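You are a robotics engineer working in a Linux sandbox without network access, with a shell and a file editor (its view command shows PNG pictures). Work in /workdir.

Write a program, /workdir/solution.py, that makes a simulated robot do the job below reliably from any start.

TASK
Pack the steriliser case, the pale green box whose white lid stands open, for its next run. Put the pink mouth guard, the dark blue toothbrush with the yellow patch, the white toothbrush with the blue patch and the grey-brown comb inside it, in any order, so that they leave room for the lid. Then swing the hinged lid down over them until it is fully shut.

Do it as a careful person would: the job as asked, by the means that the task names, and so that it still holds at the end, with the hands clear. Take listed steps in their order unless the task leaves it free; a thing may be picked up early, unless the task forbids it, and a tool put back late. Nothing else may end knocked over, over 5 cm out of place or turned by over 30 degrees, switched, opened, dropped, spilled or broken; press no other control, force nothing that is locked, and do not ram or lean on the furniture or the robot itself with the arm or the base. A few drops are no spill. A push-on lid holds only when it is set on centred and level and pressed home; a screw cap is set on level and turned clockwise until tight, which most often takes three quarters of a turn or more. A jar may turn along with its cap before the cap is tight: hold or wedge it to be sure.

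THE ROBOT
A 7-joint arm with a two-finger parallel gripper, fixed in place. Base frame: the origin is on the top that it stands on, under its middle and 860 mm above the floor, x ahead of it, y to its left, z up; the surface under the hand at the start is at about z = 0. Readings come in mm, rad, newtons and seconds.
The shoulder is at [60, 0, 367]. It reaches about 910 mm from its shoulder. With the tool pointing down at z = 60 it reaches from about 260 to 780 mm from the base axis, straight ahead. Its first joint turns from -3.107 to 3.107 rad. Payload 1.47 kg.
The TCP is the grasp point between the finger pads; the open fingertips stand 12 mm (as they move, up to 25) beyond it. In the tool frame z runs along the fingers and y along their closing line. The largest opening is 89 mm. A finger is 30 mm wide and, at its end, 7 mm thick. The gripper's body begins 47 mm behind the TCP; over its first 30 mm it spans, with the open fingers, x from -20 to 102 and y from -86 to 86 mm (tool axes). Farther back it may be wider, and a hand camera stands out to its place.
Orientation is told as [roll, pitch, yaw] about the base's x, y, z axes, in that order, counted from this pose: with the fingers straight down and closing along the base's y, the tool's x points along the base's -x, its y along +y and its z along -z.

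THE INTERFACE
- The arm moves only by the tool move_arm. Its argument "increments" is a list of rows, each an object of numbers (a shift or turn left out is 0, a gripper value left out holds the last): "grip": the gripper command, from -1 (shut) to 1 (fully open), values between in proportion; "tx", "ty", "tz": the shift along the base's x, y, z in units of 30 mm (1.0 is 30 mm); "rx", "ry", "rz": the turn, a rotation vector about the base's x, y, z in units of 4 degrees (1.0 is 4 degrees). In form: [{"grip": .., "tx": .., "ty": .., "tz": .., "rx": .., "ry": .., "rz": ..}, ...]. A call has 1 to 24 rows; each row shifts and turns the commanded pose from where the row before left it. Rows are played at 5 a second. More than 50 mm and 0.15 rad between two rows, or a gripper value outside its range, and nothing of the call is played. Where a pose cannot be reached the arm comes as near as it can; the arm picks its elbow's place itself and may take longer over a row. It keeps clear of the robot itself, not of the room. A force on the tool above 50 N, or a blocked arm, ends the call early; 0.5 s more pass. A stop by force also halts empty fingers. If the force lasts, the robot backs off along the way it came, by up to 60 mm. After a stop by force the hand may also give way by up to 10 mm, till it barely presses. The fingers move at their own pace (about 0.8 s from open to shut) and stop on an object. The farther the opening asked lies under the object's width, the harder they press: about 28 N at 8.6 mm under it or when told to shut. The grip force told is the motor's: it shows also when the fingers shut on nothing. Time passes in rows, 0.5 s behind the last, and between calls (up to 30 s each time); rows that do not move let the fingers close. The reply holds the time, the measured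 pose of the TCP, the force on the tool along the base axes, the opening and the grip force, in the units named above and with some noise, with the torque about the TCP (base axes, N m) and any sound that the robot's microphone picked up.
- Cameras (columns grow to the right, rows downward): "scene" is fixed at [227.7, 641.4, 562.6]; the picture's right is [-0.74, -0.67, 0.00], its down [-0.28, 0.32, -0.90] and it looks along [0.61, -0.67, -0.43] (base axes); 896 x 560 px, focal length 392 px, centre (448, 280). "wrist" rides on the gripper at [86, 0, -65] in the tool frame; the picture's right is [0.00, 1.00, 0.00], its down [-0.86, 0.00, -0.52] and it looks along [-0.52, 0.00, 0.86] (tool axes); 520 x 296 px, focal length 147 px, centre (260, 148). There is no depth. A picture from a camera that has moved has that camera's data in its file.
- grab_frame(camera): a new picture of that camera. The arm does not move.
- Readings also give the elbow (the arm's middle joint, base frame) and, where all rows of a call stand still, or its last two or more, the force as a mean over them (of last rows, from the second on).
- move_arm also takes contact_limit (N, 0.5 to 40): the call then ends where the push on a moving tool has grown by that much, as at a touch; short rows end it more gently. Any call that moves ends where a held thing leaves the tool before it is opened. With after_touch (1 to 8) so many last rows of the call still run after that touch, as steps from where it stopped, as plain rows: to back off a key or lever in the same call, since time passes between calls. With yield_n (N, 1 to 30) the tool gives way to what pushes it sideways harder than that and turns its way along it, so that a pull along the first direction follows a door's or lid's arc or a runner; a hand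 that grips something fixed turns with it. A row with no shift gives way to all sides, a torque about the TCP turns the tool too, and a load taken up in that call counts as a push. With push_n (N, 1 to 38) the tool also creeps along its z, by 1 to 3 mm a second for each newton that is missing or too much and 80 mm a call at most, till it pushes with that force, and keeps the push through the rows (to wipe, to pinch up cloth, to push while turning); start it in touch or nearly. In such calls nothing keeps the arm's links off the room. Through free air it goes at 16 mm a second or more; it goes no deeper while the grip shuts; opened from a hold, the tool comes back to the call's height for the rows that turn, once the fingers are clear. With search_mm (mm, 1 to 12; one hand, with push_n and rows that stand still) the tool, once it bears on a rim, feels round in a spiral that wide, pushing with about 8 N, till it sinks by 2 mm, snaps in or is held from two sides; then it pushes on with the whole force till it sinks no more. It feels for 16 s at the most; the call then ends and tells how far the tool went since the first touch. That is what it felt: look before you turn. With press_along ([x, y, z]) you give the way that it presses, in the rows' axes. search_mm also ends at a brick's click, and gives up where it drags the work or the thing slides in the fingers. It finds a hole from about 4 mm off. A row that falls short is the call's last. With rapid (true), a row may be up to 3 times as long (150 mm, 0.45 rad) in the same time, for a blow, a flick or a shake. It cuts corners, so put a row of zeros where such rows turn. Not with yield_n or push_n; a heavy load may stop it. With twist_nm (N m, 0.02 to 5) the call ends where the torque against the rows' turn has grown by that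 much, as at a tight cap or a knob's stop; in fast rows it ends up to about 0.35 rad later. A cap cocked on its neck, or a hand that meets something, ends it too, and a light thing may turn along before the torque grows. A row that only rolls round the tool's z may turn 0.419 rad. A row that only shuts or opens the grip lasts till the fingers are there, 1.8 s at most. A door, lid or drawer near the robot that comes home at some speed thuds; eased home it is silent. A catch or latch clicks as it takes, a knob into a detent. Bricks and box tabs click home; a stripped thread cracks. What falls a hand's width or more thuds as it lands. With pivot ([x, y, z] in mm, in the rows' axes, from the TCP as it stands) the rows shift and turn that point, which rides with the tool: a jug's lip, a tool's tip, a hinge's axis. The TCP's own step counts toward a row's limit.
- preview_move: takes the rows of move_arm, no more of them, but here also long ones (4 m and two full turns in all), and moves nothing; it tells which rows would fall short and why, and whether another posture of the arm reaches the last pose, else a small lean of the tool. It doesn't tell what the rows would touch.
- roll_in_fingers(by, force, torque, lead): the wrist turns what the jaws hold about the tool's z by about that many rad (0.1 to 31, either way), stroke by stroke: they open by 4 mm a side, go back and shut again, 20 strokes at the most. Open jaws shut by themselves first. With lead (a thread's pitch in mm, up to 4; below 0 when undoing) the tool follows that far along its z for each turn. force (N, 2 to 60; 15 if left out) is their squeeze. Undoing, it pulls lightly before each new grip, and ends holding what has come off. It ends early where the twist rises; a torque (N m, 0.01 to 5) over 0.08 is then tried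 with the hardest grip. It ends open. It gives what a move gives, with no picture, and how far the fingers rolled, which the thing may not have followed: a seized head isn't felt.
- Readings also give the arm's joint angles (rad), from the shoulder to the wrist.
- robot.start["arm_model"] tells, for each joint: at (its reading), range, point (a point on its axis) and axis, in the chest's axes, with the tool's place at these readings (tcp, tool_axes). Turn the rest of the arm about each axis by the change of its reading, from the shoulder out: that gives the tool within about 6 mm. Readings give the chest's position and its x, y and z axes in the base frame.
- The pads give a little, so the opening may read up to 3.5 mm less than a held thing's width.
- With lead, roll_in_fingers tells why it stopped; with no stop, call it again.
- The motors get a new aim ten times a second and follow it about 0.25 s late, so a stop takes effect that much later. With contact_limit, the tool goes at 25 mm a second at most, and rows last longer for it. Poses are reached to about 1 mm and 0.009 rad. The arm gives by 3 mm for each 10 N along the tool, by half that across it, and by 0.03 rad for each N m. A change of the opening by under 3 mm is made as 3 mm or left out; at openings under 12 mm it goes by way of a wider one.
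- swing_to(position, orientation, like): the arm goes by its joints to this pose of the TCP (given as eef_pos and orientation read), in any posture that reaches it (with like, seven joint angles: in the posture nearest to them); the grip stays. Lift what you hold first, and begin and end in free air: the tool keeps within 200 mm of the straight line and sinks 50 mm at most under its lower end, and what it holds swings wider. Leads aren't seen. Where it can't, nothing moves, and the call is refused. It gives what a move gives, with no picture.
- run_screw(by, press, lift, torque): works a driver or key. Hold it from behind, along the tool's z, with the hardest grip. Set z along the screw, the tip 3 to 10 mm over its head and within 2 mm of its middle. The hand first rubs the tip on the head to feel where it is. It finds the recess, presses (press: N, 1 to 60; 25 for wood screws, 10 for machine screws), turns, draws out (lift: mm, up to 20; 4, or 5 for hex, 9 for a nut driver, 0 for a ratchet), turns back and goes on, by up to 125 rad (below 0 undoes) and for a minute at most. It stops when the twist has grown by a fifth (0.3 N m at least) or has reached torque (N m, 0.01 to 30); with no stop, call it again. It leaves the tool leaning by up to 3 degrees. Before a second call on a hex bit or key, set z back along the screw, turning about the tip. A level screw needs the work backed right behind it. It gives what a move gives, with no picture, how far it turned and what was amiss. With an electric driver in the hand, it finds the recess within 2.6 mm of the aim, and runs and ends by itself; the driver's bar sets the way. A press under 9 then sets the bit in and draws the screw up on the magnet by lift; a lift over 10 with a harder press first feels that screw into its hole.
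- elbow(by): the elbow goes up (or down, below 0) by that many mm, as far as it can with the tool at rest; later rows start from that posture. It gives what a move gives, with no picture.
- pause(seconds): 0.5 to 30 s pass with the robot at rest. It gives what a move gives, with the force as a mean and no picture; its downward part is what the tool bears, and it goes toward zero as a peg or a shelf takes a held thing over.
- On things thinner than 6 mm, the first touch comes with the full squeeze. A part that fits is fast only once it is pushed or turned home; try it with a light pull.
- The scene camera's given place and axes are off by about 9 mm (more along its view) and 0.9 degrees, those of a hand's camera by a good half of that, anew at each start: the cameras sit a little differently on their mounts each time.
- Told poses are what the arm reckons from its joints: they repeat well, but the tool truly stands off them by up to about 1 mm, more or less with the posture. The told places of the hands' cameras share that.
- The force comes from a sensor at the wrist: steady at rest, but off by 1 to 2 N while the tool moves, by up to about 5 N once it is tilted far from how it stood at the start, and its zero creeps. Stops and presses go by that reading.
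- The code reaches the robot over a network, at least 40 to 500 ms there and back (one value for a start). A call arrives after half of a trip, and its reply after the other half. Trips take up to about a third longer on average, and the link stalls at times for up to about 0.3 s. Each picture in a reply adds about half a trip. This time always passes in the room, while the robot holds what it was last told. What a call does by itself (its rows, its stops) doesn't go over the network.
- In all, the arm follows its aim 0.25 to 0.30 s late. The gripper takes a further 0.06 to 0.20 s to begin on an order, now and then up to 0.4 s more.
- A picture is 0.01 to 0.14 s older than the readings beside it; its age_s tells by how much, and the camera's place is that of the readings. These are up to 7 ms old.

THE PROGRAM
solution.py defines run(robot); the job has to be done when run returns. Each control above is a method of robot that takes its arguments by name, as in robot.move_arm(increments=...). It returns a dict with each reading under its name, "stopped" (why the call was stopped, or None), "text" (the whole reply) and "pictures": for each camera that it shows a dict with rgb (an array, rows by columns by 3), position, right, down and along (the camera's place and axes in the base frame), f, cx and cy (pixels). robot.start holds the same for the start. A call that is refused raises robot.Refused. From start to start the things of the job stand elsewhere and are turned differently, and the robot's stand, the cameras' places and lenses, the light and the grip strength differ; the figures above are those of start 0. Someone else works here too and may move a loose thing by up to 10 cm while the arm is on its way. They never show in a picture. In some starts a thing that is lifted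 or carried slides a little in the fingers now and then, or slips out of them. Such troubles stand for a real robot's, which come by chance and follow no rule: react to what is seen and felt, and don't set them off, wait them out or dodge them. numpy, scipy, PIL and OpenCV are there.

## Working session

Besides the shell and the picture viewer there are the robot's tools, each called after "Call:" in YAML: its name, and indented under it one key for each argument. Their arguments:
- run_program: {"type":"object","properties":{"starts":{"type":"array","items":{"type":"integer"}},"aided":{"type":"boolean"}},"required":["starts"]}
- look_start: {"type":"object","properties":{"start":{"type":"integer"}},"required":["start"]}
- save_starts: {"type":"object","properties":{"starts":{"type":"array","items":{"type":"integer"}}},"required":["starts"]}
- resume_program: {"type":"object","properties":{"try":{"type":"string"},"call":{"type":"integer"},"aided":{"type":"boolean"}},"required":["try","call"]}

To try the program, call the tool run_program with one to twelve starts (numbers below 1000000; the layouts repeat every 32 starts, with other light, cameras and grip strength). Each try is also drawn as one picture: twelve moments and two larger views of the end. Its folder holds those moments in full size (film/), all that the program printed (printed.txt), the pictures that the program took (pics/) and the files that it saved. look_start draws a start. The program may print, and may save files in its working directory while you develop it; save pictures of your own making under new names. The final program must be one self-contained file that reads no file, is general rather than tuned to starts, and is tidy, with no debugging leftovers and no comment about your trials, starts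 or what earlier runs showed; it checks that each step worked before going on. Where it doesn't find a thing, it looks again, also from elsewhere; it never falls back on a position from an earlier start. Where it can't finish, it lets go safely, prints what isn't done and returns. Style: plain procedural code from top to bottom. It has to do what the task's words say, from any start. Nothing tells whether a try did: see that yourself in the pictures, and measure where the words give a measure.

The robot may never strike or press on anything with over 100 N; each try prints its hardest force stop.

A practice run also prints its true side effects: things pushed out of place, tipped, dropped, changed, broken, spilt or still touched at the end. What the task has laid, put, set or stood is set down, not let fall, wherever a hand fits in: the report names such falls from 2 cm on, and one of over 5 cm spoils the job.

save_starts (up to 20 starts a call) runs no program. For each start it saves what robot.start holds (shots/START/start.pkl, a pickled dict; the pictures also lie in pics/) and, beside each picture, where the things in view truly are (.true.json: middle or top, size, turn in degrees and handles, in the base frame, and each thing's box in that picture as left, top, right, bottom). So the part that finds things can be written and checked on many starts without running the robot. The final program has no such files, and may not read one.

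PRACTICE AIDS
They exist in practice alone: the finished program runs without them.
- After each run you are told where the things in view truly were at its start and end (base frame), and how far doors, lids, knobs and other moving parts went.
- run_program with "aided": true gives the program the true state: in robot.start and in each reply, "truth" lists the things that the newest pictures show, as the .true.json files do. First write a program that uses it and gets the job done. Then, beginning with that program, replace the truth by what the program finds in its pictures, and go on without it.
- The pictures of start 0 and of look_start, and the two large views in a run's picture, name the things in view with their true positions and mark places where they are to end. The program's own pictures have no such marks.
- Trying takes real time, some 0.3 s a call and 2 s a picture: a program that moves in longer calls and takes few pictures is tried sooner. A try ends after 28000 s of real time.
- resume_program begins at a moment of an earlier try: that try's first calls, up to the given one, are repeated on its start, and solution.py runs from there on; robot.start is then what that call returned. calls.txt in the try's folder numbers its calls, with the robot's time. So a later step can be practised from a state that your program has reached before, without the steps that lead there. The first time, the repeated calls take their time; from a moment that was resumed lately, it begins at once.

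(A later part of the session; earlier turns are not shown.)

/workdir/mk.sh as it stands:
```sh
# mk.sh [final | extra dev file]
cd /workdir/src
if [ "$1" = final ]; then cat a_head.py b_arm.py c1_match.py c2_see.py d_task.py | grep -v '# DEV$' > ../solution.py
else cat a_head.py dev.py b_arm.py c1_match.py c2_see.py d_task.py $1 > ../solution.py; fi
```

Call:
run_program:
  starts: [21,27,140,30]
  aided: true

```text
start 21: the program ran to its end; ended at 419 s after 207 calls; force stops 0; side effects: comb was let fall 3 cm into its place; picture: runs/032_start21/film.png
truly, at the start (base frame, mm): mouth guard middle [526.0, 236.0, 6.0], turned 56.0 degrees; UV steriliser middle [542.0, 90.0, 35.0], turned -135.0 degrees; toothbrush middle [383.0, 314.0, 6.0], turned -47.0 degrees; toothbrush middle [315.0, 334.0, 6.0], turned -47.0 degrees; comb middle [157.0, 318.0, 3.0], turned 111.0 degrees; UV steriliser lid middle [601.0, 31.0, 145.0], turned to 100.1 degrees (shut 0.0, open 105.0)
truly, at the end (base frame, mm): UV steriliser middle [554.0, 77.0, 35.0], turned -136.0 degrees; UV steriliser lid middle [550.0, 81.0, 76.0], turned to -0.0 degrees (shut 0.0, open 105.0); UV steriliser start button middle [475.0, 94.0, 35.0], slid to -0.0 (shut 0.0, open 3.0); UV steriliser cord middle [602.0, -7.0, 44.0]; UV steriliser plug middle [624.0, -61.0, 22.0], turned -136.0 degrees; brass hoop middle [629.0, 233.0, 3.0], turned -135.0 degrees; red gel nail stand middle [339.0, 14.0, 13.0], turned -135.0 degrees; gold ring middle [573.0, 304.0, 3.0], turned -135.0 degrees; ultrasonic bath start button middle [741.0, 270.0, 55.0], slid to -0.0 (shut 0.0, open 3.0); nail lamp start button middle [438.0, -184.0, 94.0], slid to -0.0 (shut 0.0, open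 3.0); ultrasonic bath lid middle [829.0, 231.0, 114.0], turned to -0.0 degrees (shut 0.0, open 105.0); silver bangle middle [679.0, 325.0, 4.0], turned -135.0 degrees; nail lamp middle [437.0, -182.0, 46.0], turned -135.0 degrees; ultrasonic bath middle [826.0, 235.0, 55.0], turned -135.0 degrees; teal gel nail stand middle [233.0, -21.0, 13.0], turned -135.0 degrees; ultrasonic bath plug middle [929.0, 61.0, 130.0], turned -135.0 degrees
truly, parts that move: UV steriliser lid turns from 0 (shut) to 105 (open) degrees: 100.1 at the start, -0 to 104.3 on the way, -0 at the end; UV steriliser start button slides from 0 (shut) to 3 (open) mm: -0 at the start, -0 to -0 on the way, -0 at the end; ultrasonic bath start button slides from 0 (shut) to 3 (open) mm: -0 at the start, -0 to -0 on the way, -0 at the end; nail lamp start button slides from 0 (shut) to 3 (open) mm: -0 at the start, -0 to -0 on the way, -0 at the end; ultrasonic bath lid turns from 0 (shut) to 105 (open) degrees: -0 at the start, -0 to -0 on the way, -0 at the end
The comb slipped out of the fingers.
Not done: the comb fell into the case instead of being set down.
The case is packed and its lid is shut.

start 27: the program ran to its end; ended at 421 s after 203 calls; force stops 0; side effects: none; picture: runs/032_start27/film.png
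truly, at the start (base frame, mm): mouth guard middle [106.0, 288.0, 6.0], turned 67.0 degrees; UV steriliser middle [479.0, 134.0, 35.0], turned -129.0 degrees; toothbrush middle [383.0, 314.0, 6.0], turned -47.0 degrees; toothbrush middle [315.0, 334.0, 6.0], turned -47.0 degrees; comb middle [441.0, 596.0, 3.0], turned 122.0 degrees; UV steriliser lid middle [544.0, 83.0, 145.0], turned to 100.1 degrees (shut 0.0, open 105.0); water jug middle [643.0, 474.0, 73.0], turned 115.0 degrees; UV steriliser start button middle [399.0, 141.0, 35.0], slid to -0.0 (shut 0.0, open 3.0)
truly, at the end (base frame, mm): UV steriliser middle [480.0, 134.0, 35.0], turned -129.0 degrees; UV steriliser lid middle [475.0, 138.0, 76.0], turned to -0.0 degrees (shut 0.0, open 105.0); UV steriliser start button middle [399.0, 142.0, 35.0], slid to -0.0 (shut 0.0, open 3.0); UV steriliser cord middle [577.0, 41.0, 15.0]; red gel nail stand middle [339.0, 14.0, 13.0], turned -135.0 degrees; gold ring middle [573.0, 304.0, 3.0], turned -135.0 degrees; brass hoop middle [629.0, 233.0, 3.0], turned -135.0 degrees; UV steriliser plug middle [615.0, -49.0, 22.0], turned -135.0 degrees; ultrasonic bath start button middle [741.0, 270.0, 55.0], slid to -0.0 (shut 0.0, open 3.0); teal gel nail stand middle [233.0, -21.0, 13.0], turned -135.0 degrees; nail lamp start button middle [438.0, -184.0, 94.0], slid to -0.0 (shut 0.0, open 3.0); silver bangle middle [679.0, 325.0, 4.0], turned -135.0 degrees; nail lamp middle [437.0, -182.0, 46.0], turned -135.0 degrees; water jug middle [643.0, 474.0, 73.0], turned 115.0 degrees; ultrasonic bath lid middle [829.0, 231.0, 114.0], turned to -0.0 degrees (shut 0.0, open 105.0); nail polish bottle middle [240.0, -141.0, 36.0], turned -135.0 degrees
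truly, parts that move: UV steriliser lid turns from 0 (shut) to 105 (open) degrees: 100.1 at the start, -0 to 101.5 on the way, -0 at the end; UV steriliser start button slides from 0 (shut) to 3 (open) mm: -0 at the start, -0 to -0 on the way, -0 at the end; ultrasonic bath start button slides from 0 (shut) to 3 (open) mm: -0 at the start, -0 to -0 on the way, -0 at the end; nail lamp start button slides from 0 (shut) to 3 (open) mm: -0 at the start, -0 to -0 on the way, -0 at the end; ultrasonic bath lid turns from 0 (shut) to 105 (open) degrees: -0 at the start, -0 to -0 on the way, -0 at the end
The case is packed and its lid is shut.

start 140: the program ran to its end; ended at 440 s after 211 calls; force stops 0; side effects: uv box plug tipped; picture: runs/032_start140/film.png
truly, at the start (base frame, mm): mouth guard middle [258.0, 164.0, 6.0], turned -173.0 degrees; UV steriliser middle [458.0, 109.0, 38.0], turned 127.0 degrees; toothbrush middle [383.0, 314.0, 6.0], turned -47.0 degrees; toothbrush middle [315.0, 334.0, 6.0], turned -47.0 degrees; comb middle [361.0, 463.0, 3.0], turned -42.0 degrees; UV steriliser lid middle [387.0, 58.0, 147.0], turned to 103.7 degrees (shut 0.0, open 105.0); sun lotion bottle middle [640.0, -138.0, 681.0], turned -128.0 degrees; make-up remover bottle middle [700.0, -78.0, 674.0], turned -135.0 degrees; UV steriliser plug middle [422.0, -4.0, 22.0], turned -135.0 degrees; sonic fluid bottle middle [760.0, -18.0, 666.0], turned -142.0 degrees; nail lamp start button middle [438.0, -184.0, 94.0], slid to -0.0 (shut 0.0, open 3.0); UV steriliser cord middle [446.0, 34.0, 19.0]; face wash bottle middle [445.0, -332.0, 659.0], turned -135.0 degrees
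truly, at the end (base frame, mm): UV steriliser middle [454.0, 109.0, 38.0], turned 131.0 degrees; UV steriliser lid middle [458.0, 114.0, 79.0], turned to -0.0 degrees (shut 0.0, open 105.0); UV steriliser cord middle [446.0, 30.0, 17.0]; UV steriliser plug middle [373.0, -11.0, 29.0], turned -69.0 degrees; brass hoop middle [629.0, 233.0, 3.0], turned -135.0 degrees; red gel nail stand middle [339.0, 14.0, 13.0], turned -135.0 degrees; gold ring middle [573.0, 304.0, 3.0], turned -135.0 degrees; ultrasonic bath start button middle [741.0, 270.0, 55.0], slid to -0.0 (shut 0.0, open 3.0); nail lamp start button middle [438.0, -184.0, 94.0], slid to -0.0 (shut 0.0, open 3.0); silver bangle middle [679.0, 325.0, 4.0], turned -135.0 degrees; ultrasonic bath lid middle [829.0, 231.0, 114.0], turned to -0.0 degrees (shut 0.0, open 105.0); nail lamp middle [437.0, -182.0, 46.0], turned -135.0 degrees; teal gel nail stand middle [233.0, -21.0, 13.0], turned -135.0 degrees; ultrasonic bath middle [826.0, 234.0, 55.0], turned -135.0 degrees; water jug middle [643.0, 474.0, 73.0], turned 115.0 degrees; nail polish bottle middle [240.0, -141.0, 36.0], turned -135.0 degrees
truly, parts that move: UV steriliser lid turns from 0 (shut) to 105 (open) degrees: 103.7 at the start, -0 to 105 on the way, -0 at the end; nail lamp start button slides from 0 (shut) to 3 (open) mm: -0 at the start, -0 to -0 on the way, -0 at the end; ultrasonic bath start button slides from 0 (shut) to 3 (open) mm: -0 at the start, -0 to -0 on the way, -0 at the end; ultrasonic bath lid turns from 0 (shut) to 105 (open) degrees: -0 at the start, -0 to -0 on the way, -0 at the end; UV steriliser start button slides from 0 (shut) to 3 (open) mm: -0 at the start, -0 to -0 on the way, -0 at the end; wax warmer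 dial turns from 0 (shut) to 240 (open) degrees: 0 at the start, 0 to 0 on the way, 0 at the end
The case is packed and its lid is shut.

start 30: the program ran to its end; ended at 316 s after 159 calls; force stops 0; side effects: none; picture: runs/032_start30/film.png
truly, at the start (base frame, mm): mouth guard middle [128.0, -168.0, 6.0], turned 51.0 degrees; UV steriliser middle [177.0, -438.0, 35.0], turned 113.0 degrees; toothbrush middle [314.0, -383.0, 6.0], turned -137.0 degrees; toothbrush middle [334.0, -315.0, 6.0], turned -137.0 degrees; comb middle [475.0, -322.0, 3.0], turned 33.0 degrees; UV steriliser lid middle [101.0, -471.0, 145.0], turned to 100.1 degrees (shut 0.0, open 105.0); gold ring middle [304.0, -573.0, 3.0], turned 135.0 degrees
truly, at the end (base frame, mm): UV steriliser middle [176.0, -440.0, 35.0], turned 113.0 degrees; UV steriliser lid middle [182.0, -437.0, 76.0], turned to -0.0 degrees (shut 0.0, open 105.0); gold ring middle [304.0, -573.0, 3.0], turned 135.0 degrees; UV steriliser cord middle [38.0, -520.0, 16.0]; brass hoop middle [233.0, -629.0, 3.0], turned 135.0 degrees; red gel nail stand middle [14.0, -339.0, 13.0], turned 135.0 degrees; silver bangle middle [325.0, -679.0, 4.0], turned 135.0 degrees; water jug middle [474.0, -643.0, 73.0], turned 25.0 degrees; teal gel nail stand middle [-21.0, -233.0, 13.0], turned 135.0 degrees; UV steriliser plug middle [-50.0, -615.0, 22.0], turned 136.0 degrees; ultrasonic bath lid middle [231.0, -829.0, 114.0], turned to -0.0 degrees (shut 0.0, open 105.0); nail lamp start button middle [-184.0, -438.0, 94.0], slid to -0.0 (shut 0.0, open 3.0)
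truly, parts that move: UV steriliser lid turns from 0 (shut) to 105 (open) degrees: 100.1 at the start, -0 to 102.5 on the way, -0 at the end; ultrasonic bath start button slides from 0 (shut) to 3 (open) mm: -0 at the start, -0 to -0 on the way, -0 at the end; nail lamp start button slides from 0 (shut) to 3 (open) mm: -0 at the start, -0 to -0 on the way, -0 at the end; ultrasonic bath lid turns from 0 (shut) to 105 (open) degrees: -0 at the start, -0 to -0 on the way, -0 at the end; UV steriliser start button slides from 0 (shut) to 3 (open) mm: -0 at the start, -0 to -0 on the way, -0 at the end; wax warmer dial turns from 0 (shut) to 240 (open) degrees: 0 at the start, 0 to 0 on the way, 0 at the end
The case is packed and its lid is shut.
```

```bash
cd /workdir && sh mk.sh final && python3 -m py_compile solution.py && awk 'length>120' solution.py | wc -l; grep -c 'DEV\|"dev"\|stage\|truth\|pickle\|open(' solution.py; wc -l solution.py; md5sum solution.py; cp solution.py old/sol_033.py; rm -rf old/src8; cp -r src old/src8; python3 -m pyflakes solution.py 2>&1 | head; grep -n 'trace(\|report(\|report_case(\|spy(' solution.py
```

```text
0
0
1332 solution.py
117c7ced5b8795bfa8e0445d97fc60f7  solution.py
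python3.13: No module named pyflakes
```

Call:
run_program:
  starts: [148,149,150,151,152,153,154,155,156,157,158,159]

```text
start 148: the program ran to its end; ended at 390 s after 247 calls; force stops 0; side effects: none; picture: runs/033_start148/film.png
truly, at the start (base frame, mm): mouth guard middle [136.0, 260.0, 6.0], turned 175.0 degrees; UV steriliser middle [475.0, 88.0, 35.0], turned -113.0 degrees; toothbrush middle [348.0, 278.0, 6.0], turned -47.0 degrees; toothbrush middle [280.0, 299.0, 6.0], turned -47.0 degrees; comb middle [389.0, 512.0, 3.0], turned 175.0 degrees; UV steriliser lid middle [551.0, 55.0, 145.0], turned to 100.0 degrees (shut 0.0, open 105.0)
truly, at the end (base frame, mm): UV steriliser middle [478.0, 86.0, 35.0], turned -113.0 degrees; UV steriliser lid middle [472.0, 89.0, 76.0], turned to -0.0 degrees (shut 0.0, open 105.0); UV steriliser start button middle [399.0, 72.0, 35.0], slid to -0.0 (shut 0.0, open 3.0); UV steriliser cord middle [544.0, -2.0, 16.0]; red gel nail stand middle [304.0, -21.0, 13.0], turned -135.0 degrees; brass hoop middle [594.0, 198.0, 3.0], turned -135.0 degrees; gold ring middle [537.0, 269.0, 3.0], turned -135.0 degrees; UV steriliser plug middle [580.0, -85.0, 22.0], turned -135.0 degrees; ultrasonic bath start button middle [706.0, 235.0, 55.0], slid to -0.0 (shut 0.0, open 3.0); nail lamp start button middle [403.0, -219.0, 94.0], slid to -0.0 (shut 0.0, open 3.0); silver bangle middle [643.0, 290.0, 4.0], turned -135.0 degrees; teal gel nail stand middle [198.0, -57.0, 13.0], turned -135.0 degrees; nail lamp middle [402.0, -218.0, 46.0], turned -135.0 degrees; ultrasonic bath lid middle [794.0, 196.0, 114.0], turned to -0.0 degrees (shut 0.0, open 105.0); water jug middle [608.0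, 439.0, 73.0], turned 115.0 degrees; ultrasonic bath middle [791.0, 199.0, 55.0], turned -135.0 degrees
truly, parts that move: UV steriliser lid turns from 0 (shut) to 105 (open) degrees: 100 at the start, -0 to 102.3 on the way, -0 at the end; UV steriliser start button slides from 0 (shut) to 3 (open) mm: -0 at the start, -0 to -0 on the way, -0 at the end; ultrasonic bath start button slides from 0 (shut) to 3 (open) mm: -0 at the start, -0 to -0 on the way, -0 at the end; ultrasonic bath lid turns from 0 (shut) to 105 (open) degrees: -0 at the start, -0 to -0 on the way, -0 at the end; nail lamp start button slides from 0 (shut) to 3 (open) mm: -0 at the start, -0 to -0 on the way, -0 at the end
The case is packed and its lid is shut.

start 149: the program ran to its end; ended at 305 s after 144 calls; force stops 0; side effects: none; picture: runs/033_start149/film.png
truly, at the start (base frame, mm): mouth guard middle [526.0, 236.0, 6.0], turned 56.0 degrees; UV steriliser middle [542.0, 90.0, 35.0], turned -135.0 degrees; toothbrush middle [383.0, 314.0, 6.0], turned -47.0 degrees; toothbrush middle [315.0, 334.0, 6.0], turned -47.0 degrees; comb middle [157.0, 318.0, 3.0], turned 111.0 degrees; UV steriliser lid middle [601.0, 31.0, 145.0], turned to 100.1 degrees (shut 0.0, open 105.0); UV steriliser start button middle [463.0, 106.0, 35.0], slid to -0.0 (shut 0.0, open 3.0)
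truly, at the end (base frame, mm): UV steriliser middle [545.0, 88.0, 35.0], turned -136.0 degrees; UV steriliser lid middle [540.0, 93.0, 76.0], turned to -0.0 degrees (shut 0.0, open 105.0); UV steriliser start button middle [466.0, 105.0, 35.0], slid to -0.0 (shut 0.0, open 3.0); UV steriliser cord middle [593.0, 4.0, 44.0]; UV steriliser plug middle [615.0, -49.0, 22.0], turned -135.0 degrees; brass hoop middle [629.0, 233.0, 3.0], turned -135.0 degrees; gold ring middle [573.0, 304.0, 3.0], turned -135.0 degrees; red gel nail stand middle [339.0, 14.0, 13.0], turned -135.0 degrees; ultrasonic bath start button middle [741.0, 270.0, 55.0], slid to -0.0 (shut 0.0, open 3.0); nail lamp start button middle [438.0, -184.0, 94.0], slid to -0.0 (shut 0.0, open 3.0); ultrasonic bath lid middle [829.0, 231.0, 114.0], turned to -0.0 degrees (shut 0.0, open 105.0); silver bangle middle [679.0, 325.0, 4.0], turned -135.0 degrees; nail lamp middle [437.0, -182.0, 46.0], turned -135.0 degrees; ultrasonic bath middle [826.0, 235.0, 55.0], turned -135.0 degrees; teal gel nail stand middle [233.0, -21.0, 13.0], turned -135.0 degrees; water jug middle [643.0, 474.0, 73.0], turned 115.0 degrees
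truly, parts that move: UV steriliser lid turns from 0 (shut) to 105 (open) degrees: 100.1 at the start, -0 to 100.4 on the way, -0 at the end; UV steriliser start button slides from 0 (shut) to 3 (open) mm: -0 at the start, -0 to -0 on the way, -0 at the end; ultrasonic bath start button slides from 0 (shut) to 3 (open) mm: -0 at the start, -0 to -0 on the way, -0 at the end; nail lamp start button slides from 0 (shut) to 3 (open) mm: -0 at the start, -0 to -0 on the way, -0 at the end; ultrasonic bath lid turns from 0 (shut) to 105 (open) degrees: -0 at the start, -0 to -0 on the way, -0 at the end
The case is packed and its lid is shut.

start 150: the program ran to its end; ended at 316 s after 154 calls; force stops 0; side effects: none; picture: runs/033_start150/film.png
truly, at the start (base frame, mm): mouth guard middle [304.0, 200.0, 6.0], turned 113.0 degrees; UV steriliser middle [513.0, 102.0, 35.0], turned -165.0 degrees; toothbrush middle [383.0, 314.0, 6.0], turned -47.0 degrees; toothbrush middle [315.0, 334.0, 6.0], turned -47.0 degrees; comb middle [157.0, 293.0, 3.0], turned -59.0 degrees; UV steriliser lid middle [534.0, 22.0, 145.0], turned to 100.1 degrees (shut 0.0, open 105.0); nail lamp start button middle [438.0, -184.0, 94.0], slid to -0.0 (shut 0.0, open 3.0); UV steriliser cord middle [562.0, 10.0, 35.0]; nail lamp middle [437.0, -182.0, 46.0], turned -135.0 degrees; UV steriliser plug middle [615.0, -49.0, 22.0], turned -135.0 degrees; nail lamp plug middle [526.0, -342.0, 130.0], turned -135.0 degrees; UV steriliser start button middle [453.0, 155.0, 35.0], slid to -0.0 (shut 0.0, open 3.0); red gel nail stand middle [339.0, 14.0, 13.0], turned -135.0 degrees; nail lamp cord middle [510.0, -303.0, 29.0]
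truly, at the end (base frame, mm): UV steriliser middle [515.0, 100.0, 35.0], turned -166.0 degrees; UV steriliser lid middle [513.0, 106.0, 76.0], turned to -0.0 degrees (shut 0.0, open 105.0); UV steriliser start button middle [455.0, 154.0, 35.0], slid to -0.0 (shut 0.0, open 3.0); UV steriliser cord middle [562.0, 9.0, 35.0]; brass hoop middle [629.0, 233.0, 3.0], turned -135.0 degrees; gold ring middle [573.0, 304.0, 3.0], turned -135.0 degrees; UV steriliser plug middle [615.0, -49.0, 22.0], turned -135.0 degrees; red gel nail stand middle [339.0, 14.0, 13.0], turned -135.0 degrees; ultrasonic bath start button middle [741.0, 270.0, 55.0], slid to -0.0 (shut 0.0, open 3.0); silver bangle middle [679.0, 325.0, 4.0], turned -135.0 degrees; ultrasonic bath lid middle [829.0, 231.0, 114.0], turned to -0.0 degrees (shut 0.0, open 105.0); nail lamp start button middle [438.0, -184.0, 94.0], slid to -0.0 (shut 0.0, open 3.0); nail lamp middle [437.0, -182.0, 46.0], turned -135.0 degrees; ultrasonic bath middle [826.0, 235.0, 55.0], turned -135.0 degrees; water jug middle [643.0, 474.0, 73.0], turned 115.0 degrees; teal gel nail stand middle [233.0, -21.0, 13.0], turned -135.0 degrees
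truly, parts that move: UV steriliser lid turns from 0 (shut) to 105 (open) degrees: 100.1 at the start, -0 to 105 on the way, -0 at the end; nail lamp start button slides from 0 (shut) to 3 (open) mm: -0 at the start, -0 to -0 on the way, -0 at the end; UV steriliser start button slides from 0 (shut) to 3 (open) mm: -0 at the start, -0 to -0 on the way, -0 at the end; wax warmer dial turns from 0 (shut) to 240 (open) degrees: 0 at the start, 0 to 0 on the way, 0 at the end; ultrasonic bath start button slides from 0 (shut) to 3 (open) mm: -0 at the start, -0 to -0 on the way, -0 at the end; ultrasonic bath lid turns from 0 (shut) to 105 (open) degrees: -0 at the start, -0 to -0 on the way, -0 at the end
The case is packed and its lid is shut.

start 151: the program ran to its end; ended at 305 s after 147 calls; force stops 0; side effects: none; picture: runs/033_start151/film.png
truly, at the start (base frame, mm): mouth guard middle [279.0, 75.0, 6.0], turned 28.0 degrees; UV steriliser middle [508.0, 119.0, 35.0], turned 91.0 degrees; toothbrush middle [383.0, 314.0, 6.0], turned -47.0 degrees; toothbrush middle [315.0, 334.0, 6.0], turned -47.0 degrees; comb middle [359.0, 461.0, 3.0], turned 52.0 degrees; UV steriliser lid middle [425.0, 117.0, 145.0], turned to 100.2 degrees (shut 0.0, open 105.0); UV steriliser plug middle [403.0, 60.0, 20.0], turned -137.0 degrees; UV steriliser cord middle [426.0, 71.0, 14.0]; gold ring middle [573.0, 304.0, 3.0], turned -135.0 degrees
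truly, at the end (base frame, mm): UV steriliser middle [508.0, 119.0, 35.0], turned 91.0 degrees; UV steriliser lid middle [514.0, 119.0, 76.0], turned to -0.0 degrees (shut 0.0, open 105.0); UV steriliser cord middle [426.0, 71.0, 14.0]; UV steriliser plug middle [404.0, 60.0, 20.0], turned -138.0 degrees; brass hoop middle [629.0, 233.0, 3.0], turned -135.0 degrees; ultrasonic bath start button middle [741.0, 270.0, 55.0], slid to -0.0 (shut 0.0, open 3.0); gold ring middle [573.0, 304.0, 3.0], turned -135.0 degrees; ultrasonic bath lid middle [829.0, 231.0, 114.0], turned to -0.0 degrees (shut 0.0, open 105.0); red gel nail stand middle [339.0, 14.0, 13.0], turned -135.0 degrees; silver bangle middle [679.0, 325.0, 4.0], turned -135.0 degrees; nail lamp start button middle [438.0, -184.0, 94.0], slid to -0.0 (shut 0.0, open 3.0); ultrasonic bath middle [826.0, 235.0, 55.0], turned -135.0 degrees; nail lamp middle [437.0, -182.0, 46.0], turned -135.0 degrees; ultrasonic bath plug middle [929.0, 61.0, 130.0], turned -135.0 degrees; water jug middle [643.0, 474.0, 73.0], turned 115.0 degrees; teal gel nail stand middle [233.0, -21.0, 13.0], turned -135.0 degrees
truly, parts that move: UV steriliser lid turns from 0 (shut) to 105 (open) degrees: 100.2 at the start, -0 to 100.4 on the way, -0 at the end; ultrasonic bath start button slides from 0 (shut) to 3 (open) mm: -0 at the start, -0 to -0 on the way, -0 at the end; nail lamp start button slides from 0 (shut) to 3 (open) mm: -0 at the start, -0 to -0 on the way, -0 at the end; ultrasonic bath lid turns from 0 (shut) to 105 (open) degrees: -0 at the start, -0 to -0 on the way, -0 at the end; wax warmer dial turns from 0 (shut) to 240 (open) degrees: 0 at the start, 0 to 0 on the way, 0 at the end; UV steriliser start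 button slides from 0 (shut) to 3 (open) mm: -0 at the start, -0 to -0 on the way, -0 at the end
The case is packed and its lid is shut.

start 152: the program ran to its end; ended at 307 s after 149 calls; force stops 0; side effects: none; picture: runs/033_start152/film.png
truly, at the start (base frame, mm): mouth guard middle [186.0, 203.0, 6.0], turned 46.0 degrees; UV steriliser middle [481.0, 156.0, 35.0], turned -135.0 degrees; toothbrush middle [383.0, 314.0, 6.0], turned -47.0 degrees; toothbrush middle [315.0, 334.0, 6.0], turned -47.0 degrees; comb middle [449.0, 558.0, 3.0], turned 139.0 degrees; UV steriliser lid middle [539.0, 97.0, 145.0], turned to 100.1 degrees (shut 0.0, open 105.0); nail lamp start button middle [438.0, -184.0, 94.0], slid to -0.0 (shut 0.0, open 3.0); nail lamp middle [437.0, -182.0, 46.0], turned -135.0 degrees; nail lamp plug middle [526.0, -342.0, 130.0], turned -135.0 degrees; UV steriliser plug middle [615.0, -49.0, 22.0], turned -135.0 degrees; foot bath bottle middle [820.0, 43.0, 681.0], turned -128.0 degrees; UV steriliser cord middle [571.0, 47.0, 16.0]; red gel nail stand middle [339.0, 14.0, 13.0], turned -135.0 degrees
truly, at the end (base frame, mm): UV steriliser middle [481.0, 156.0, 35.0], turned -135.0 degrees; UV steriliser lid middle [476.0, 160.0, 76.0], turned to -0.0 degrees (shut 0.0, open 105.0); UV steriliser start button middle [402.0, 171.0, 35.0], slid to -0.0 (shut 0.0, open 3.0); UV steriliser cord middle [571.0, 47.0, 16.0]; gold ring middle [573.0, 304.0, 3.0], turned -135.0 degrees; brass hoop middle [629.0, 233.0, 3.0], turned -135.0 degrees; red gel nail stand middle [339.0, 14.0, 13.0], turned -135.0 degrees; ultrasonic bath start button middle [741.0, 270.0, 55.0], slid to -0.0 (shut 0.0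, open 3.0); UV steriliser plug middle [615.0, -49.0, 22.0], turned -135.0 degrees; silver bangle middle [679.0, 325.0, 4.0], turned -135.0 degrees; teal gel nail stand middle [233.0, -21.0, 13.0], turned -135.0 degrees; water jug middle [643.0, 474.0, 73.0], turned 115.0 degrees; ultrasonic bath lid middle [829.0, 231.0, 114.0], turned to -0.0 degrees (shut 0.0, open 105.0); nail lamp middle [437.0, -182.0, 46.0], turned -135.0 degrees; ultrasonic bath middle [826.0, 235.0, 55.0], turned -135.0 degrees
truly, parts that move: UV steriliser lid turns from 0 (shut) to 105 (open) degrees: 100.1 at the start, -0 to 100.3 on the way, -0 at the end; nail lamp start button slides from 0 (shut) to 3 (open) mm: -0 at the start, -0 to -0 on the way, -0 at the end; UV steriliser start button slides from 0 (shut) to 3 (open) mm: -0 at the start, -0 to -0 on the way, -0 at the end; wax warmer dial turns from 0 (shut) to 240 (open) degrees: 0 at the start, 0 to 0 on the way, 0 at the end; ultrasonic bath start button slides from 0 (shut) to 3 (open) mm: -0 at the start, -0 to -0 on the way, -0 at the end; ultrasonic bath lid turns from 0 (shut) to 105 (open) degrees: -0 at the start, -0 to -0 on the way, -0 at the end
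The case is packed and its lid is shut.

start 153: the program ran to its end; ended at 424 s after 197 calls; force stops 0; side effects: none; picture: runs/033_start153/film.png
truly, at the start (base frame, mm): mouth guard middle [209.0, -58.0, 6.0], turned -8.0 degrees; UV steriliser middle [77.0, -485.0, 38.0], turned -131.0 degrees; toothbrush middle [314.0, -383.0, 6.0], turned -137.0 degrees; toothbrush middle [334.0, -315.0, 6.0], turned -137.0 degrees; comb middle [468.0, -337.0, 3.0], turned -47.0 degrees; UV steriliser lid middle [144.0, -540.0, 147.0], turned to 103.0 degrees (shut 0.0, open 105.0)
truly, at the end (base frame, mm): UV steriliser middle [77.0, -485.0, 38.0], turned -132.0 degrees; UV steriliser lid middle [73.0, -480.0, 79.0], turned to -0.0 degrees (shut 0.0, open 105.0); UV steriliser cord middle [61.0, -586.0, 13.0]; red gel nail stand middle [14.0, -339.0, 13.0], turned 135.0 degrees; nail lamp start button middle [-184.0, -438.0, 94.0], slid to -0.0 (shut 0.0, open 3.0); UV steriliser plug middle [-50.0, -617.0, 22.0], turned 134.0 degrees; nail lamp middle [-182.0, -437.0, 46.0], turned 135.0 degrees; teal gel nail stand middle [-21.0, -233.0, 13.0], turned 135.0 degrees; brass hoop middle [233.0, -629.0, 3.0], turned 135.0 degrees; nail polish bottle middle [-141.0, -240.0, 36.0], turned 135.0 degrees; gold ring middle [304.0, -573.0, 3.0], turned 135.0 degrees; nail polish bottle middle [-113.0, -184.0, 36.0], turned 155.0 degrees; nail lamp plug middle [-342.0, -526.0, 130.0], turned 135.0 degrees; nail lamp cord middle [-303.0, -510.0, 29.0]; silver bangle middle [325.0, -679.0, 4.0], turned 135.0 degrees; ultrasonic bath lid middle [231.0, -829.0, 114.0], turned to -0.0 degrees (shut 0.0, open 105.0)
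truly, parts that move: UV steriliser lid turns from 0 (shut) to 105 (open) degrees: 103 at the start, -0 to 105 on the way, -0 at the end; ultrasonic bath start button slides from 0 (shut) to 3 (open) mm: -0 at the start, -0 to -0 on the way, -0 at the end; nail lamp start button slides from 0 (shut) to 3 (open) mm: -0 at the start, -0 to -0 on the way, -0 at the end; ultrasonic bath lid turns from 0 (shut) to 105 (open) degrees: -0 at the start, -0 to -0 on the way, -0 at the end
The white toothbrush slipped out of the fingers.
The white toothbrush slipped out of the fingers.
The case is packed and its lid is shut.

start 154: the program ran to its end; ended at 358 s after 168 calls; force stops 0; side effects: none; picture: runs/033_start154/film.png
truly, at the start (base frame, mm): mouth guard middle [285.0, 15.0, 6.0], turned 16.0 degrees; UV steriliser middle [520.0, -193.0, 35.0], turned -97.0 degrees; toothbrush middle [592.0, -49.0, 6.0], turned -92.0 degrees; toothbrush middle [559.0, 13.0, 6.0], turned -92.0 degrees; comb middle [444.0, 127.0, 3.0], turned -42.0 degrees; UV steriliser lid middle [602.0, -203.0, 145.0], turned to 100.1 degrees (shut 0.0, open 105.0); UV steriliser start button middle [448.0, -230.0, 35.0], slid to -0.0 (shut 0.0, open 3.0); nail lamp start button middle [280.0, -440.0, 94.0], slid to -0.0 (shut 0.0, open 3.0); red gel nail stand middle [350.0, -230.0, 13.0], turned 180.0 degrees; UV steriliser plug middle [600.0, -270.0, 22.0], turned 179.0 degrees; nail lamp middle [280.0, -438.0, 46.0], turned 180.0 degrees; teal gel nail stand middle [250.0, -180.0, 13.0], turned 180.0 degrees; nail polish bottle middle [170.0, -270.0, 36.0], turned 180.0 degrees; nail polish bottle middle [150.0, -210.0, 36.0], turned -160.0 degrees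; make-up remover bottle middle [540.0, -550.0, 674.0], turned 180.0 degrees; nail lamp plug middle [230.0, -614.0, 130.0], turned 180.0 degrees
truly, at the end (base frame, mm): UV steriliser middle [524.0, -193.0, 35.0], turned -97.0 degrees; UV steriliser lid middle [518.0, -192.0, 76.0], turned to -0.0 degrees (shut 0.0, open 105.0); UV steriliser start button middle [452.0, -230.0, 35.0], slid to -0.0 (shut 0.0, open 3.0); UV steriliser cord middle [621.0, -203.0, 36.0]; UV steriliser plug middle [600.0, -269.0, 22.0], turned 176.0 degrees; red gel nail stand middle [350.0, -230.0, 13.0], turned 180.0 degrees; teal gel nail stand middle [250.0, -180.0, 13.0], turned 180.0 degrees; gold ring middle [720.0, -190.0, 3.0], turned 180.0 degrees; brass hoop middle [710.0, -280.0, 3.0], turned 180.0 degrees; nail lamp start button middle [280.0, -440.0, 94.0], slid to -0.0 (shut 0.0, open 3.0); nail lamp middle [280.0, -438.0, 46.0], turned 180.0 degrees; nail polish bottle middle [170.0, -270.0, 36.0], turned 180.0 degrees; nail polish bottle middle [150.0, -210.0, 36.0], turned -160.0 degrees; ultrasonic bath start button middle [815.0, -333.0, 55.0], slid to -0.0 (shut 0.0, open 3.0); silver bangle middle [810.0, -250.0, 4.0], turned 180.0 degrees
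truly, parts that move: UV steriliser lid turns from 0 (shut) to 105 (open) degrees: 100.1 at the start, -0 to 101.3 on the way, -0 at the end; UV steriliser start button slides from 0 (shut) to 3 (open) mm: -0 at the start, -0 to -0 on the way, -0 at the end; nail lamp start button slides from 0 (shut) to 3 (open) mm: -0 at the start, -0 to -0 on the way, -0 at the end; ultrasonic bath start button slides from 0 (shut) to 3 (open) mm: -0 at the start, -0 to -0 on the way, -0 at the end; nail drawer slides from 0 (shut) to 400 (open) mm: 0 at the start, 0 to 0 on the way, 0 at the end; ultrasonic bath lid turns from 0 (shut) to 105 (open) degrees: -0 at the start, -0 to -0 on the way, -0 at the end; battery drawer slides from 0 (shut) to 400 (open) mm: 0 at the start, 0 to 0 on the way, 0 at the end; wax warmer dial turns from 0 (shut) to 240 (open) degrees: 0 at the start, 0 to 0 on the way, 0 at the end
The case is packed and its lid is shut.

start 155: the program ran to its end; ended at 316 s after 148 calls; force stops 0; side effects: none; picture: runs/033_start155/film.png
truly, at the start (base frame, mm): mouth guard middle [106.0, 288.0, 6.0], turned 67.0 degrees; UV steriliser middle [479.0, 134.0, 35.0], turned -129.0 degrees; toothbrush middle [383.0, 314.0, 6.0], turned -47.0 degrees; toothbrush middle [315.0, 334.0, 6.0], turned -47.0 degrees; comb middle [441.0, 596.0, 3.0], turned 122.0 degrees; UV steriliser lid middle [544.0, 83.0, 145.0], turned to 100.1 degrees (shut 0.0, open 105.0); nail lamp start button middle [438.0, -184.0, 94.0], slid to -0.0 (shut 0.0, open 3.0); nail lamp middle [437.0, -182.0, 46.0], turned -135.0 degrees; nail lamp plug middle [526.0, -342.0, 130.0], turned -135.0 degrees
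truly, at the end (base frame, mm): UV steriliser middle [479.0, 134.0, 35.0], turned -129.0 degrees; UV steriliser lid middle [474.0, 139.0, 76.0], turned to -0.0 degrees (shut 0.0, open 105.0); UV steriliser start button middle [399.0, 141.0, 35.0], slid to -0.0 (shut 0.0, open 3.0); UV steriliser cord middle [577.0, 41.0, 15.0]; red gel nail stand middle [339.0, 14.0, 13.0], turned -135.0 degrees; gold ring middle [573.0, 304.0, 3.0], turned -135.0 degrees; brass hoop middle [629.0, 233.0, 3.0], turned -135.0 degrees; UV steriliser plug middle [615.0, -49.0, 22.0], turned -135.0 degrees; ultrasonic bath start button middle [741.0, 270.0, 55.0], slid to -0.0 (shut 0.0, open 3.0); teal gel nail stand middle [233.0, -21.0, 13.0], turned -135.0 degrees; nail lamp start button middle [438.0, -184.0, 94.0], slid to -0.0 (shut 0.0, open 3.0); silver bangle middle [679.0, 325.0, 4.0], turned -135.0 degrees; nail lamp middle [437.0, -182.0, 46.0], turned -135.0 degrees; water jug middle [643.0, 474.0, 73.0], turned 115.0 degrees; ultrasonic bath lid middle [829.0, 231.0, 114.0], turned to -0.0 degrees (shut 0.0, open 105.0); nail polish bottle middle [240.0, -141.0, 36.0], turned -135.0 degrees
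truly, parts that move: UV steriliser lid turns from 0 (shut) to 105 (open) degrees: 100.1 at the start, -0 to 100.3 on the way, -0 at the end; nail lamp start button slides from 0 (shut) to 3 (open) mm: -0 at the start, -0 to -0 on the way, -0 at the end; UV steriliser start button slides from 0 (shut) to 3 (open) mm: -0 at the start, -0 to -0 on the way, -0 at the end; wax warmer dial turns from 0 (shut) to 240 (open) degrees: 0 at the start, 0 to 0 on the way, 0 at the end; ultrasonic bath start button slides from 0 (shut) to 3 (open) mm: -0 at the start, -0 to -0 on the way, -0 at the end; ultrasonic bath lid turns from 0 (shut) to 105 (open) degrees: -0 at the start, -0 to -0 on the way, -0 at the end
The case is packed and its lid is shut.

start 156: the program ran to its end; ended at 298 s after 142 calls; force stops 0; side effects: none; picture: runs/033_start156/film.png
truly, at the start (base frame, mm): mouth guard middle [355.0, 494.0, 6.0], turned 25.0 degrees; UV steriliser middle [493.0, 134.0, 35.0], turned -84.0 degrees; toothbrush middle [383.0, 314.0, 6.0], turned -47.0 degrees; toothbrush middle [315.0, 334.0, 6.0], turned -47.0 degrees; comb middle [517.0, 412.0, 3.0], turned 123.0 degrees; UV steriliser lid middle [575.0, 142.0, 145.0], turned to 100.0 degrees (shut 0.0, open 105.0); nail lamp start button middle [438.0, -184.0, 94.0], slid to -0.0 (shut 0.0, open 3.0); red gel nail stand middle [339.0, 14.0, 13.0], turned -135.0 degrees; sonic fluid bottle middle [760.0, -18.0, 666.0], turned -142.0 degrees
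truly, at the end (base frame, mm): UV steriliser middle [493.0, 134.0, 35.0], turned -84.0 degrees; UV steriliser lid middle [487.0, 133.0, 76.0], turned to -0.0 degrees (shut 0.0, open 105.0); UV steriliser cord middle [582.0, 61.0, 14.0]; red gel nail stand middle [339.0, 14.0, 13.0], turned -135.0 degrees; brass hoop middle [629.0, 233.0, 3.0], turned -135.0 degrees; UV steriliser plug middle [615.0, -49.0, 22.0], turned -136.0 degrees; gold ring middle [573.0, 304.0, 3.0], turned -135.0 degrees; nail lamp start button middle [438.0, -184.0, 94.0], slid to -0.0 (shut 0.0, open 3.0); teal gel nail stand middle [233.0, -21.0, 13.0], turned -135.0 degrees; nail lamp middle [437.0, -182.0, 46.0], turned -135.0 degrees; ultrasonic bath start button middle [741.0, 270.0, 55.0], slid to -0.0 (shut 0.0, open 3.0); silver bangle middle [679.0, 325.0, 4.0], turned -135.0 degrees; ultrasonic bath lid middle [829.0, 231.0, 114.0], turned to -0.0 degrees (shut 0.0, open 105.0); nail polish bottle middle [240.0, -141.0, 36.0], turned -135.0 degrees; nail polish bottle middle [184.0, -113.0, 36.0], turned -115.0 degrees; water jug middle [643.0, 474.0, 73.0], turned 115.0 degrees
truly, parts that move: UV steriliser lid turns from 0 (shut) to 105 (open) degrees: 100 at the start, -0 to 100.3 on the way, -0 at the end; nail lamp start button slides from 0 (shut) to 3 (open) mm: -0 at the start, -0 to -0 on the way, -0 at the end; ultrasonic bath start button slides from 0 (shut) to 3 (open) mm: -0 at the start, -0 to -0 on the way, -0 at the end; ultrasonic bath lid turns from 0 (shut) to 105 (open) degrees: -0 at the start, -0 to -0 on the way, -0 at the end; UV steriliser start button slides from 0 (shut) to 3 (open) mm: -0 at the start, -0 to -0 on the way, -0 at the end
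The case is packed and its lid is shut.

start 157: the program ran to its end; ended at 321 s after 149 calls; force stops 0; side effects: none; picture: runs/033_start157/film.png
truly, at the start (base frame, mm): mouth guard middle [230.0, 103.0, 6.0], turned 138.0 degrees; UV steriliser middle [485.0, 120.0, 35.0], turned 120.0 degrees; toothbrush middle [348.0, 278.0, 6.0], turned -47.0 degrees; toothbrush middle [280.0, 299.0, 6.0], turned -47.0 degrees; comb middle [376.0, 444.0, 3.0], turned 75.0 degrees; UV steriliser lid middle [413.0, 79.0, 145.0], turned to 100.0 degrees (shut 0.0, open 105.0)
truly, at the end (base frame, mm): UV steriliser middle [483.0, 119.0, 35.0], turned 120.0 degrees; UV steriliser lid middle [489.0, 123.0, 76.0], turned to -0.0 degrees (shut 0.0, open 105.0); UV steriliser cord middle [487.0, 10.0, 21.0]; brass hoop middle [594.0, 198.0, 3.0], turned -135.0 degrees; gold ring middle [537.0, 269.0, 3.0], turned -135.0 degrees; ultrasonic bath start button middle [706.0, 235.0, 55.0], slid to -0.0 (shut 0.0, open 3.0); ultrasonic bath lid middle [794.0, 196.0, 114.0], turned to -0.0 degrees (shut 0.0, open 105.0); silver bangle middle [643.0, 290.0, 4.0], turned -135.0 degrees; UV steriliser plug middle [580.0, -84.0, 22.0], turned -134.0 degrees; ultrasonic bath middle [791.0, 199.0, 55.0], turned -135.0 degrees; water jug middle [608.0, 439.0, 73.0], turned 115.0 degrees; red gel nail stand middle [304.0, -21.0, 13.0], turned -135.0 degrees; ultrasonic bath plug middle [894.0, 26.0, 130.0], turned -135.0 degrees; nail lamp start button middle [403.0, -219.0, 94.0], slid to -0.0 (shut 0.0, open 3.0); nail lamp middle [402.0, -218.0, 46.0], turned -135.0 degrees
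truly, parts that move: UV steriliser lid turns from 0 (shut) to 105 (open) degrees: 100 at the start, -0 to 102.6 on the way, -0 at the end; ultrasonic bath start button slides from 0 (shut) to 3 (open) mm: -0 at the start, -0 to -0 on the way, -0 at the end; ultrasonic bath lid turns from 0 (shut) to 105 (open) degrees: -0 at the start, -0 to -0 on the way, -0 at the end; nail lamp start button slides from 0 (shut) to 3 (open) mm: -0 at the start, -0 to -0 on the way, -0 at the end; UV steriliser start button slides from 0 (shut) to 3 (open) mm: -0 at the start, -0 to -0 on the way, -0 at the end
The case is packed and its lid is shut.

start 158: the program ran to its end; ended at 286 s after 148 calls; force stops 0; side effects: none; picture: runs/033_start158/film.png
truly, at the start (base frame, mm): mouth guard middle [128.0, -168.0, 6.0], turned 51.0 degrees; UV steriliser middle [177.0, -438.0, 35.0], turned 113.0 degrees; toothbrush middle [314.0, -383.0, 6.0], turned -137.0 degrees; toothbrush middle [334.0, -315.0, 6.0], turned -137.0 degrees; comb middle [475.0, -322.0, 3.0], turned 33.0 degrees; UV steriliser lid middle [101.0, -471.0, 145.0], turned to 100.1 degrees (shut 0.0, open 105.0); UV steriliser start button middle [221.0, -371.0, 35.0], slid to -0.0 (shut 0.0, open 3.0); UV steriliser cord middle [40.0, -520.0, 16.0]; red gel nail stand middle [14.0, -339.0, 13.0], turned 135.0 degrees; gold ring middle [304.0, -573.0, 3.0], turned 135.0 degrees; brass hoop middle [233.0, -629.0, 3.0], turned 135.0 degrees; UV steriliser plug middle [-49.0, -615.0, 22.0], turned 135.0 degrees; make-up remover bottle middle [-78.0, -700.0, 674.0], turned 135.0 degrees
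truly, at the end (base frame, mm): UV steriliser middle [177.0, -439.0, 35.0], turned 113.0 degrees; UV steriliser lid middle [183.0, -436.0, 76.0], turned to -0.0 degrees (shut 0.0, open 105.0); UV steriliser start button middle [221.0, -371.0, 35.0], slid to -0.0 (shut 0.0, open 3.0); gold ring middle [304.0, -573.0, 3.0], turned 135.0 degrees; UV steriliser cord middle [40.0, -520.0, 16.0]; red gel nail stand middle [14.0, -339.0, 13.0], turned 135.0 degrees; silver bangle middle [325.0, -679.0, 4.0], turned 135.0 degrees; ultrasonic bath start button middle [270.0, -741.0, 55.0], slid to -0.0 (shut 0.0, open 3.0); water jug middle [474.0, -643.0, 73.0], turned 25.0 degrees; teal gel nail stand middle [-21.0, -233.0, 13.0], turned 135.0 degrees; UV steriliser plug middle [-49.0, -615.0, 22.0], turned 135.0 degrees; nail lamp start button middle [-184.0, -438.0, 94.0], slid to -0.0 (shut 0.0, open 3.0); ultrasonic bath lid middle [231.0, -829.0, 114.0], turned to -0.0 degrees (shut 0.0, open 105.0)
truly, parts that move: UV steriliser lid turns from 0 (shut) to 105 (open) degrees: 100.1 at the start, -0 to 100.3 on the way, -0 at the end; UV steriliser start button slides from 0 (shut) to 3 (open) mm: -0 at the start, -0 to -0 on the way, -0 at the end; ultrasonic bath start button slides from 0 (shut) to 3 (open) mm: -0 at the start, -0 to -0 on the way, -0 at the end; nail lamp start button slides from 0 (shut) to 3 (open) mm: -0 at the start, -0 to -0 on the way, -0 at the end; ultrasonic bath lid turns from 0 (shut) to 105 (open) degrees: -0 at the start, -0 to -0 on the way, -0 at the end; nail drawer slides from 0 (shut) to 400 (open) mm: 0 at the start, 0 to 0 on the way, 0 at the end; wax warmer dial turns from 0 (shut) to 240 (open) degrees: 0 at the start,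 0 to 0 on the way, 0 at the end; battery drawer slides from 0 (shut) to 400 (open) mm: 0 at the start, 0 to 0 on the way, 0 at the end
The case is packed and its lid is shut.

start 159: the program ran to its end; ended at 331 s after 149 calls; force stops 0; side effects: none; picture: runs/033_start159/film.png
truly, at the start (base frame, mm): mouth guard middle [235.0, 90.0, 6.0], turned 40.0 degrees; UV steriliser middle [426.0, -161.0, 35.0], turned -172.0 degrees; toothbrush middle [492.0, -49.0, 6.0], turned -92.0 degrees; toothbrush middle [459.0, 13.0, 6.0], turned -92.0 degrees; comb middle [622.0, 98.0, 3.0], turned -141.0 degrees; UV steriliser lid middle [438.0, -243.0, 145.0], turned to 100.1 degrees (shut 0.0, open 105.0); UV steriliser start button middle [372.0, -101.0, 35.0], slid to -0.0 (shut 0.0, open 3.0); UV steriliser cord middle [392.0, -255.0, 42.0]
truly, at the end (base frame, mm): UV steriliser middle [426.0, -164.0, 35.0], turned -172.0 degrees; UV steriliser lid middle [425.0, -158.0, 76.0], turned to -0.0 degrees (shut 0.0, open 105.0); UV steriliser start button middle [372.0, -104.0, 35.0], slid to -0.0 (shut 0.0, open 3.0); UV steriliser cord middle [393.0, -258.0, 43.0]; UV steriliser plug middle [350.0, -310.0, 22.0], turned 179.0 degrees; red gel nail stand middle [250.0, -230.0, 13.0], turned 180.0 degrees; gold ring middle [620.0, -190.0, 3.0], turned 180.0 degrees; brass hoop middle [610.0, -280.0, 3.0], turned 180.0 degrees; teal gel nail stand middle [150.0, -180.0, 13.0], turned 180.0 degrees; silver bangle middle [710.0, -250.0, 4.0], turned 180.0 degrees; water jug middle [790.0, -120.0, 73.0], turned 70.0 degrees; ultrasonic bath start button middle [715.0, -333.0, 55.0], slid to -0.0 (shut 0.0, open 3.0); nail lamp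 start button middle [180.0, -440.0, 94.0], slid to -0.0 (shut 0.0, open 3.0)
truly, parts that move: UV steriliser lid turns from 0 (shut) to 105 (open) degrees: 100.1 at the start, -0 to 104.4 on the way, -0 at the end; UV steriliser start button slides from 0 (shut) to 3 (open) mm: -0 at the start, -0 to -0 on the way, -0 at the end; ultrasonic bath start button slides from 0 (shut) to 3 (open) mm: -0 at the start, -0 to -0 on the way, -0 at the end; nail lamp start button slides from 0 (shut) to 3 (open) mm: -0 at the start, -0 to -0 on the way, -0 at the end; nail drawer slides from 0 (shut) to 400 (open) mm: 0 at the start, 0 to 0 on the way, 0 at the end; ultrasonic bath lid turns from 0 (shut) to 105 (open) degrees: -0 at the start, -0 to -0 on the way, -0 at the end; battery drawer slides from 0 (shut) to 400 (open) mm: 0 at the start, 0 to 0 on the way, 0 at the end
The case is packed and its lid is shut.
```

```bash
cd /workdir; cat last.py; ./py last.py 033
```

```text
import sys, glob
from PIL import Image, ImageDraw
runs = sorted(glob.glob('runs/%s_start*' % sys.argv[1]))
M = Image.new('RGB', (6 * 260, 2 * 440))
for i, r in enumerate(runs):
    f = sorted(glob.glob(r + '/pics/*_wrist.png'))[-1]
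    im = Image.open(f).convert('RGB').crop((215, 40, 305, 192)).resize((260, 440), Image.LANCZOS)
    ImageDraw.Draw(im).text((3, 3), r[-3:], fill=(255, 255, 0))
    M.paste(im, (i % 6 * 260, i // 6 * 440))
M.save('v/m.jpg', quality=92)
```

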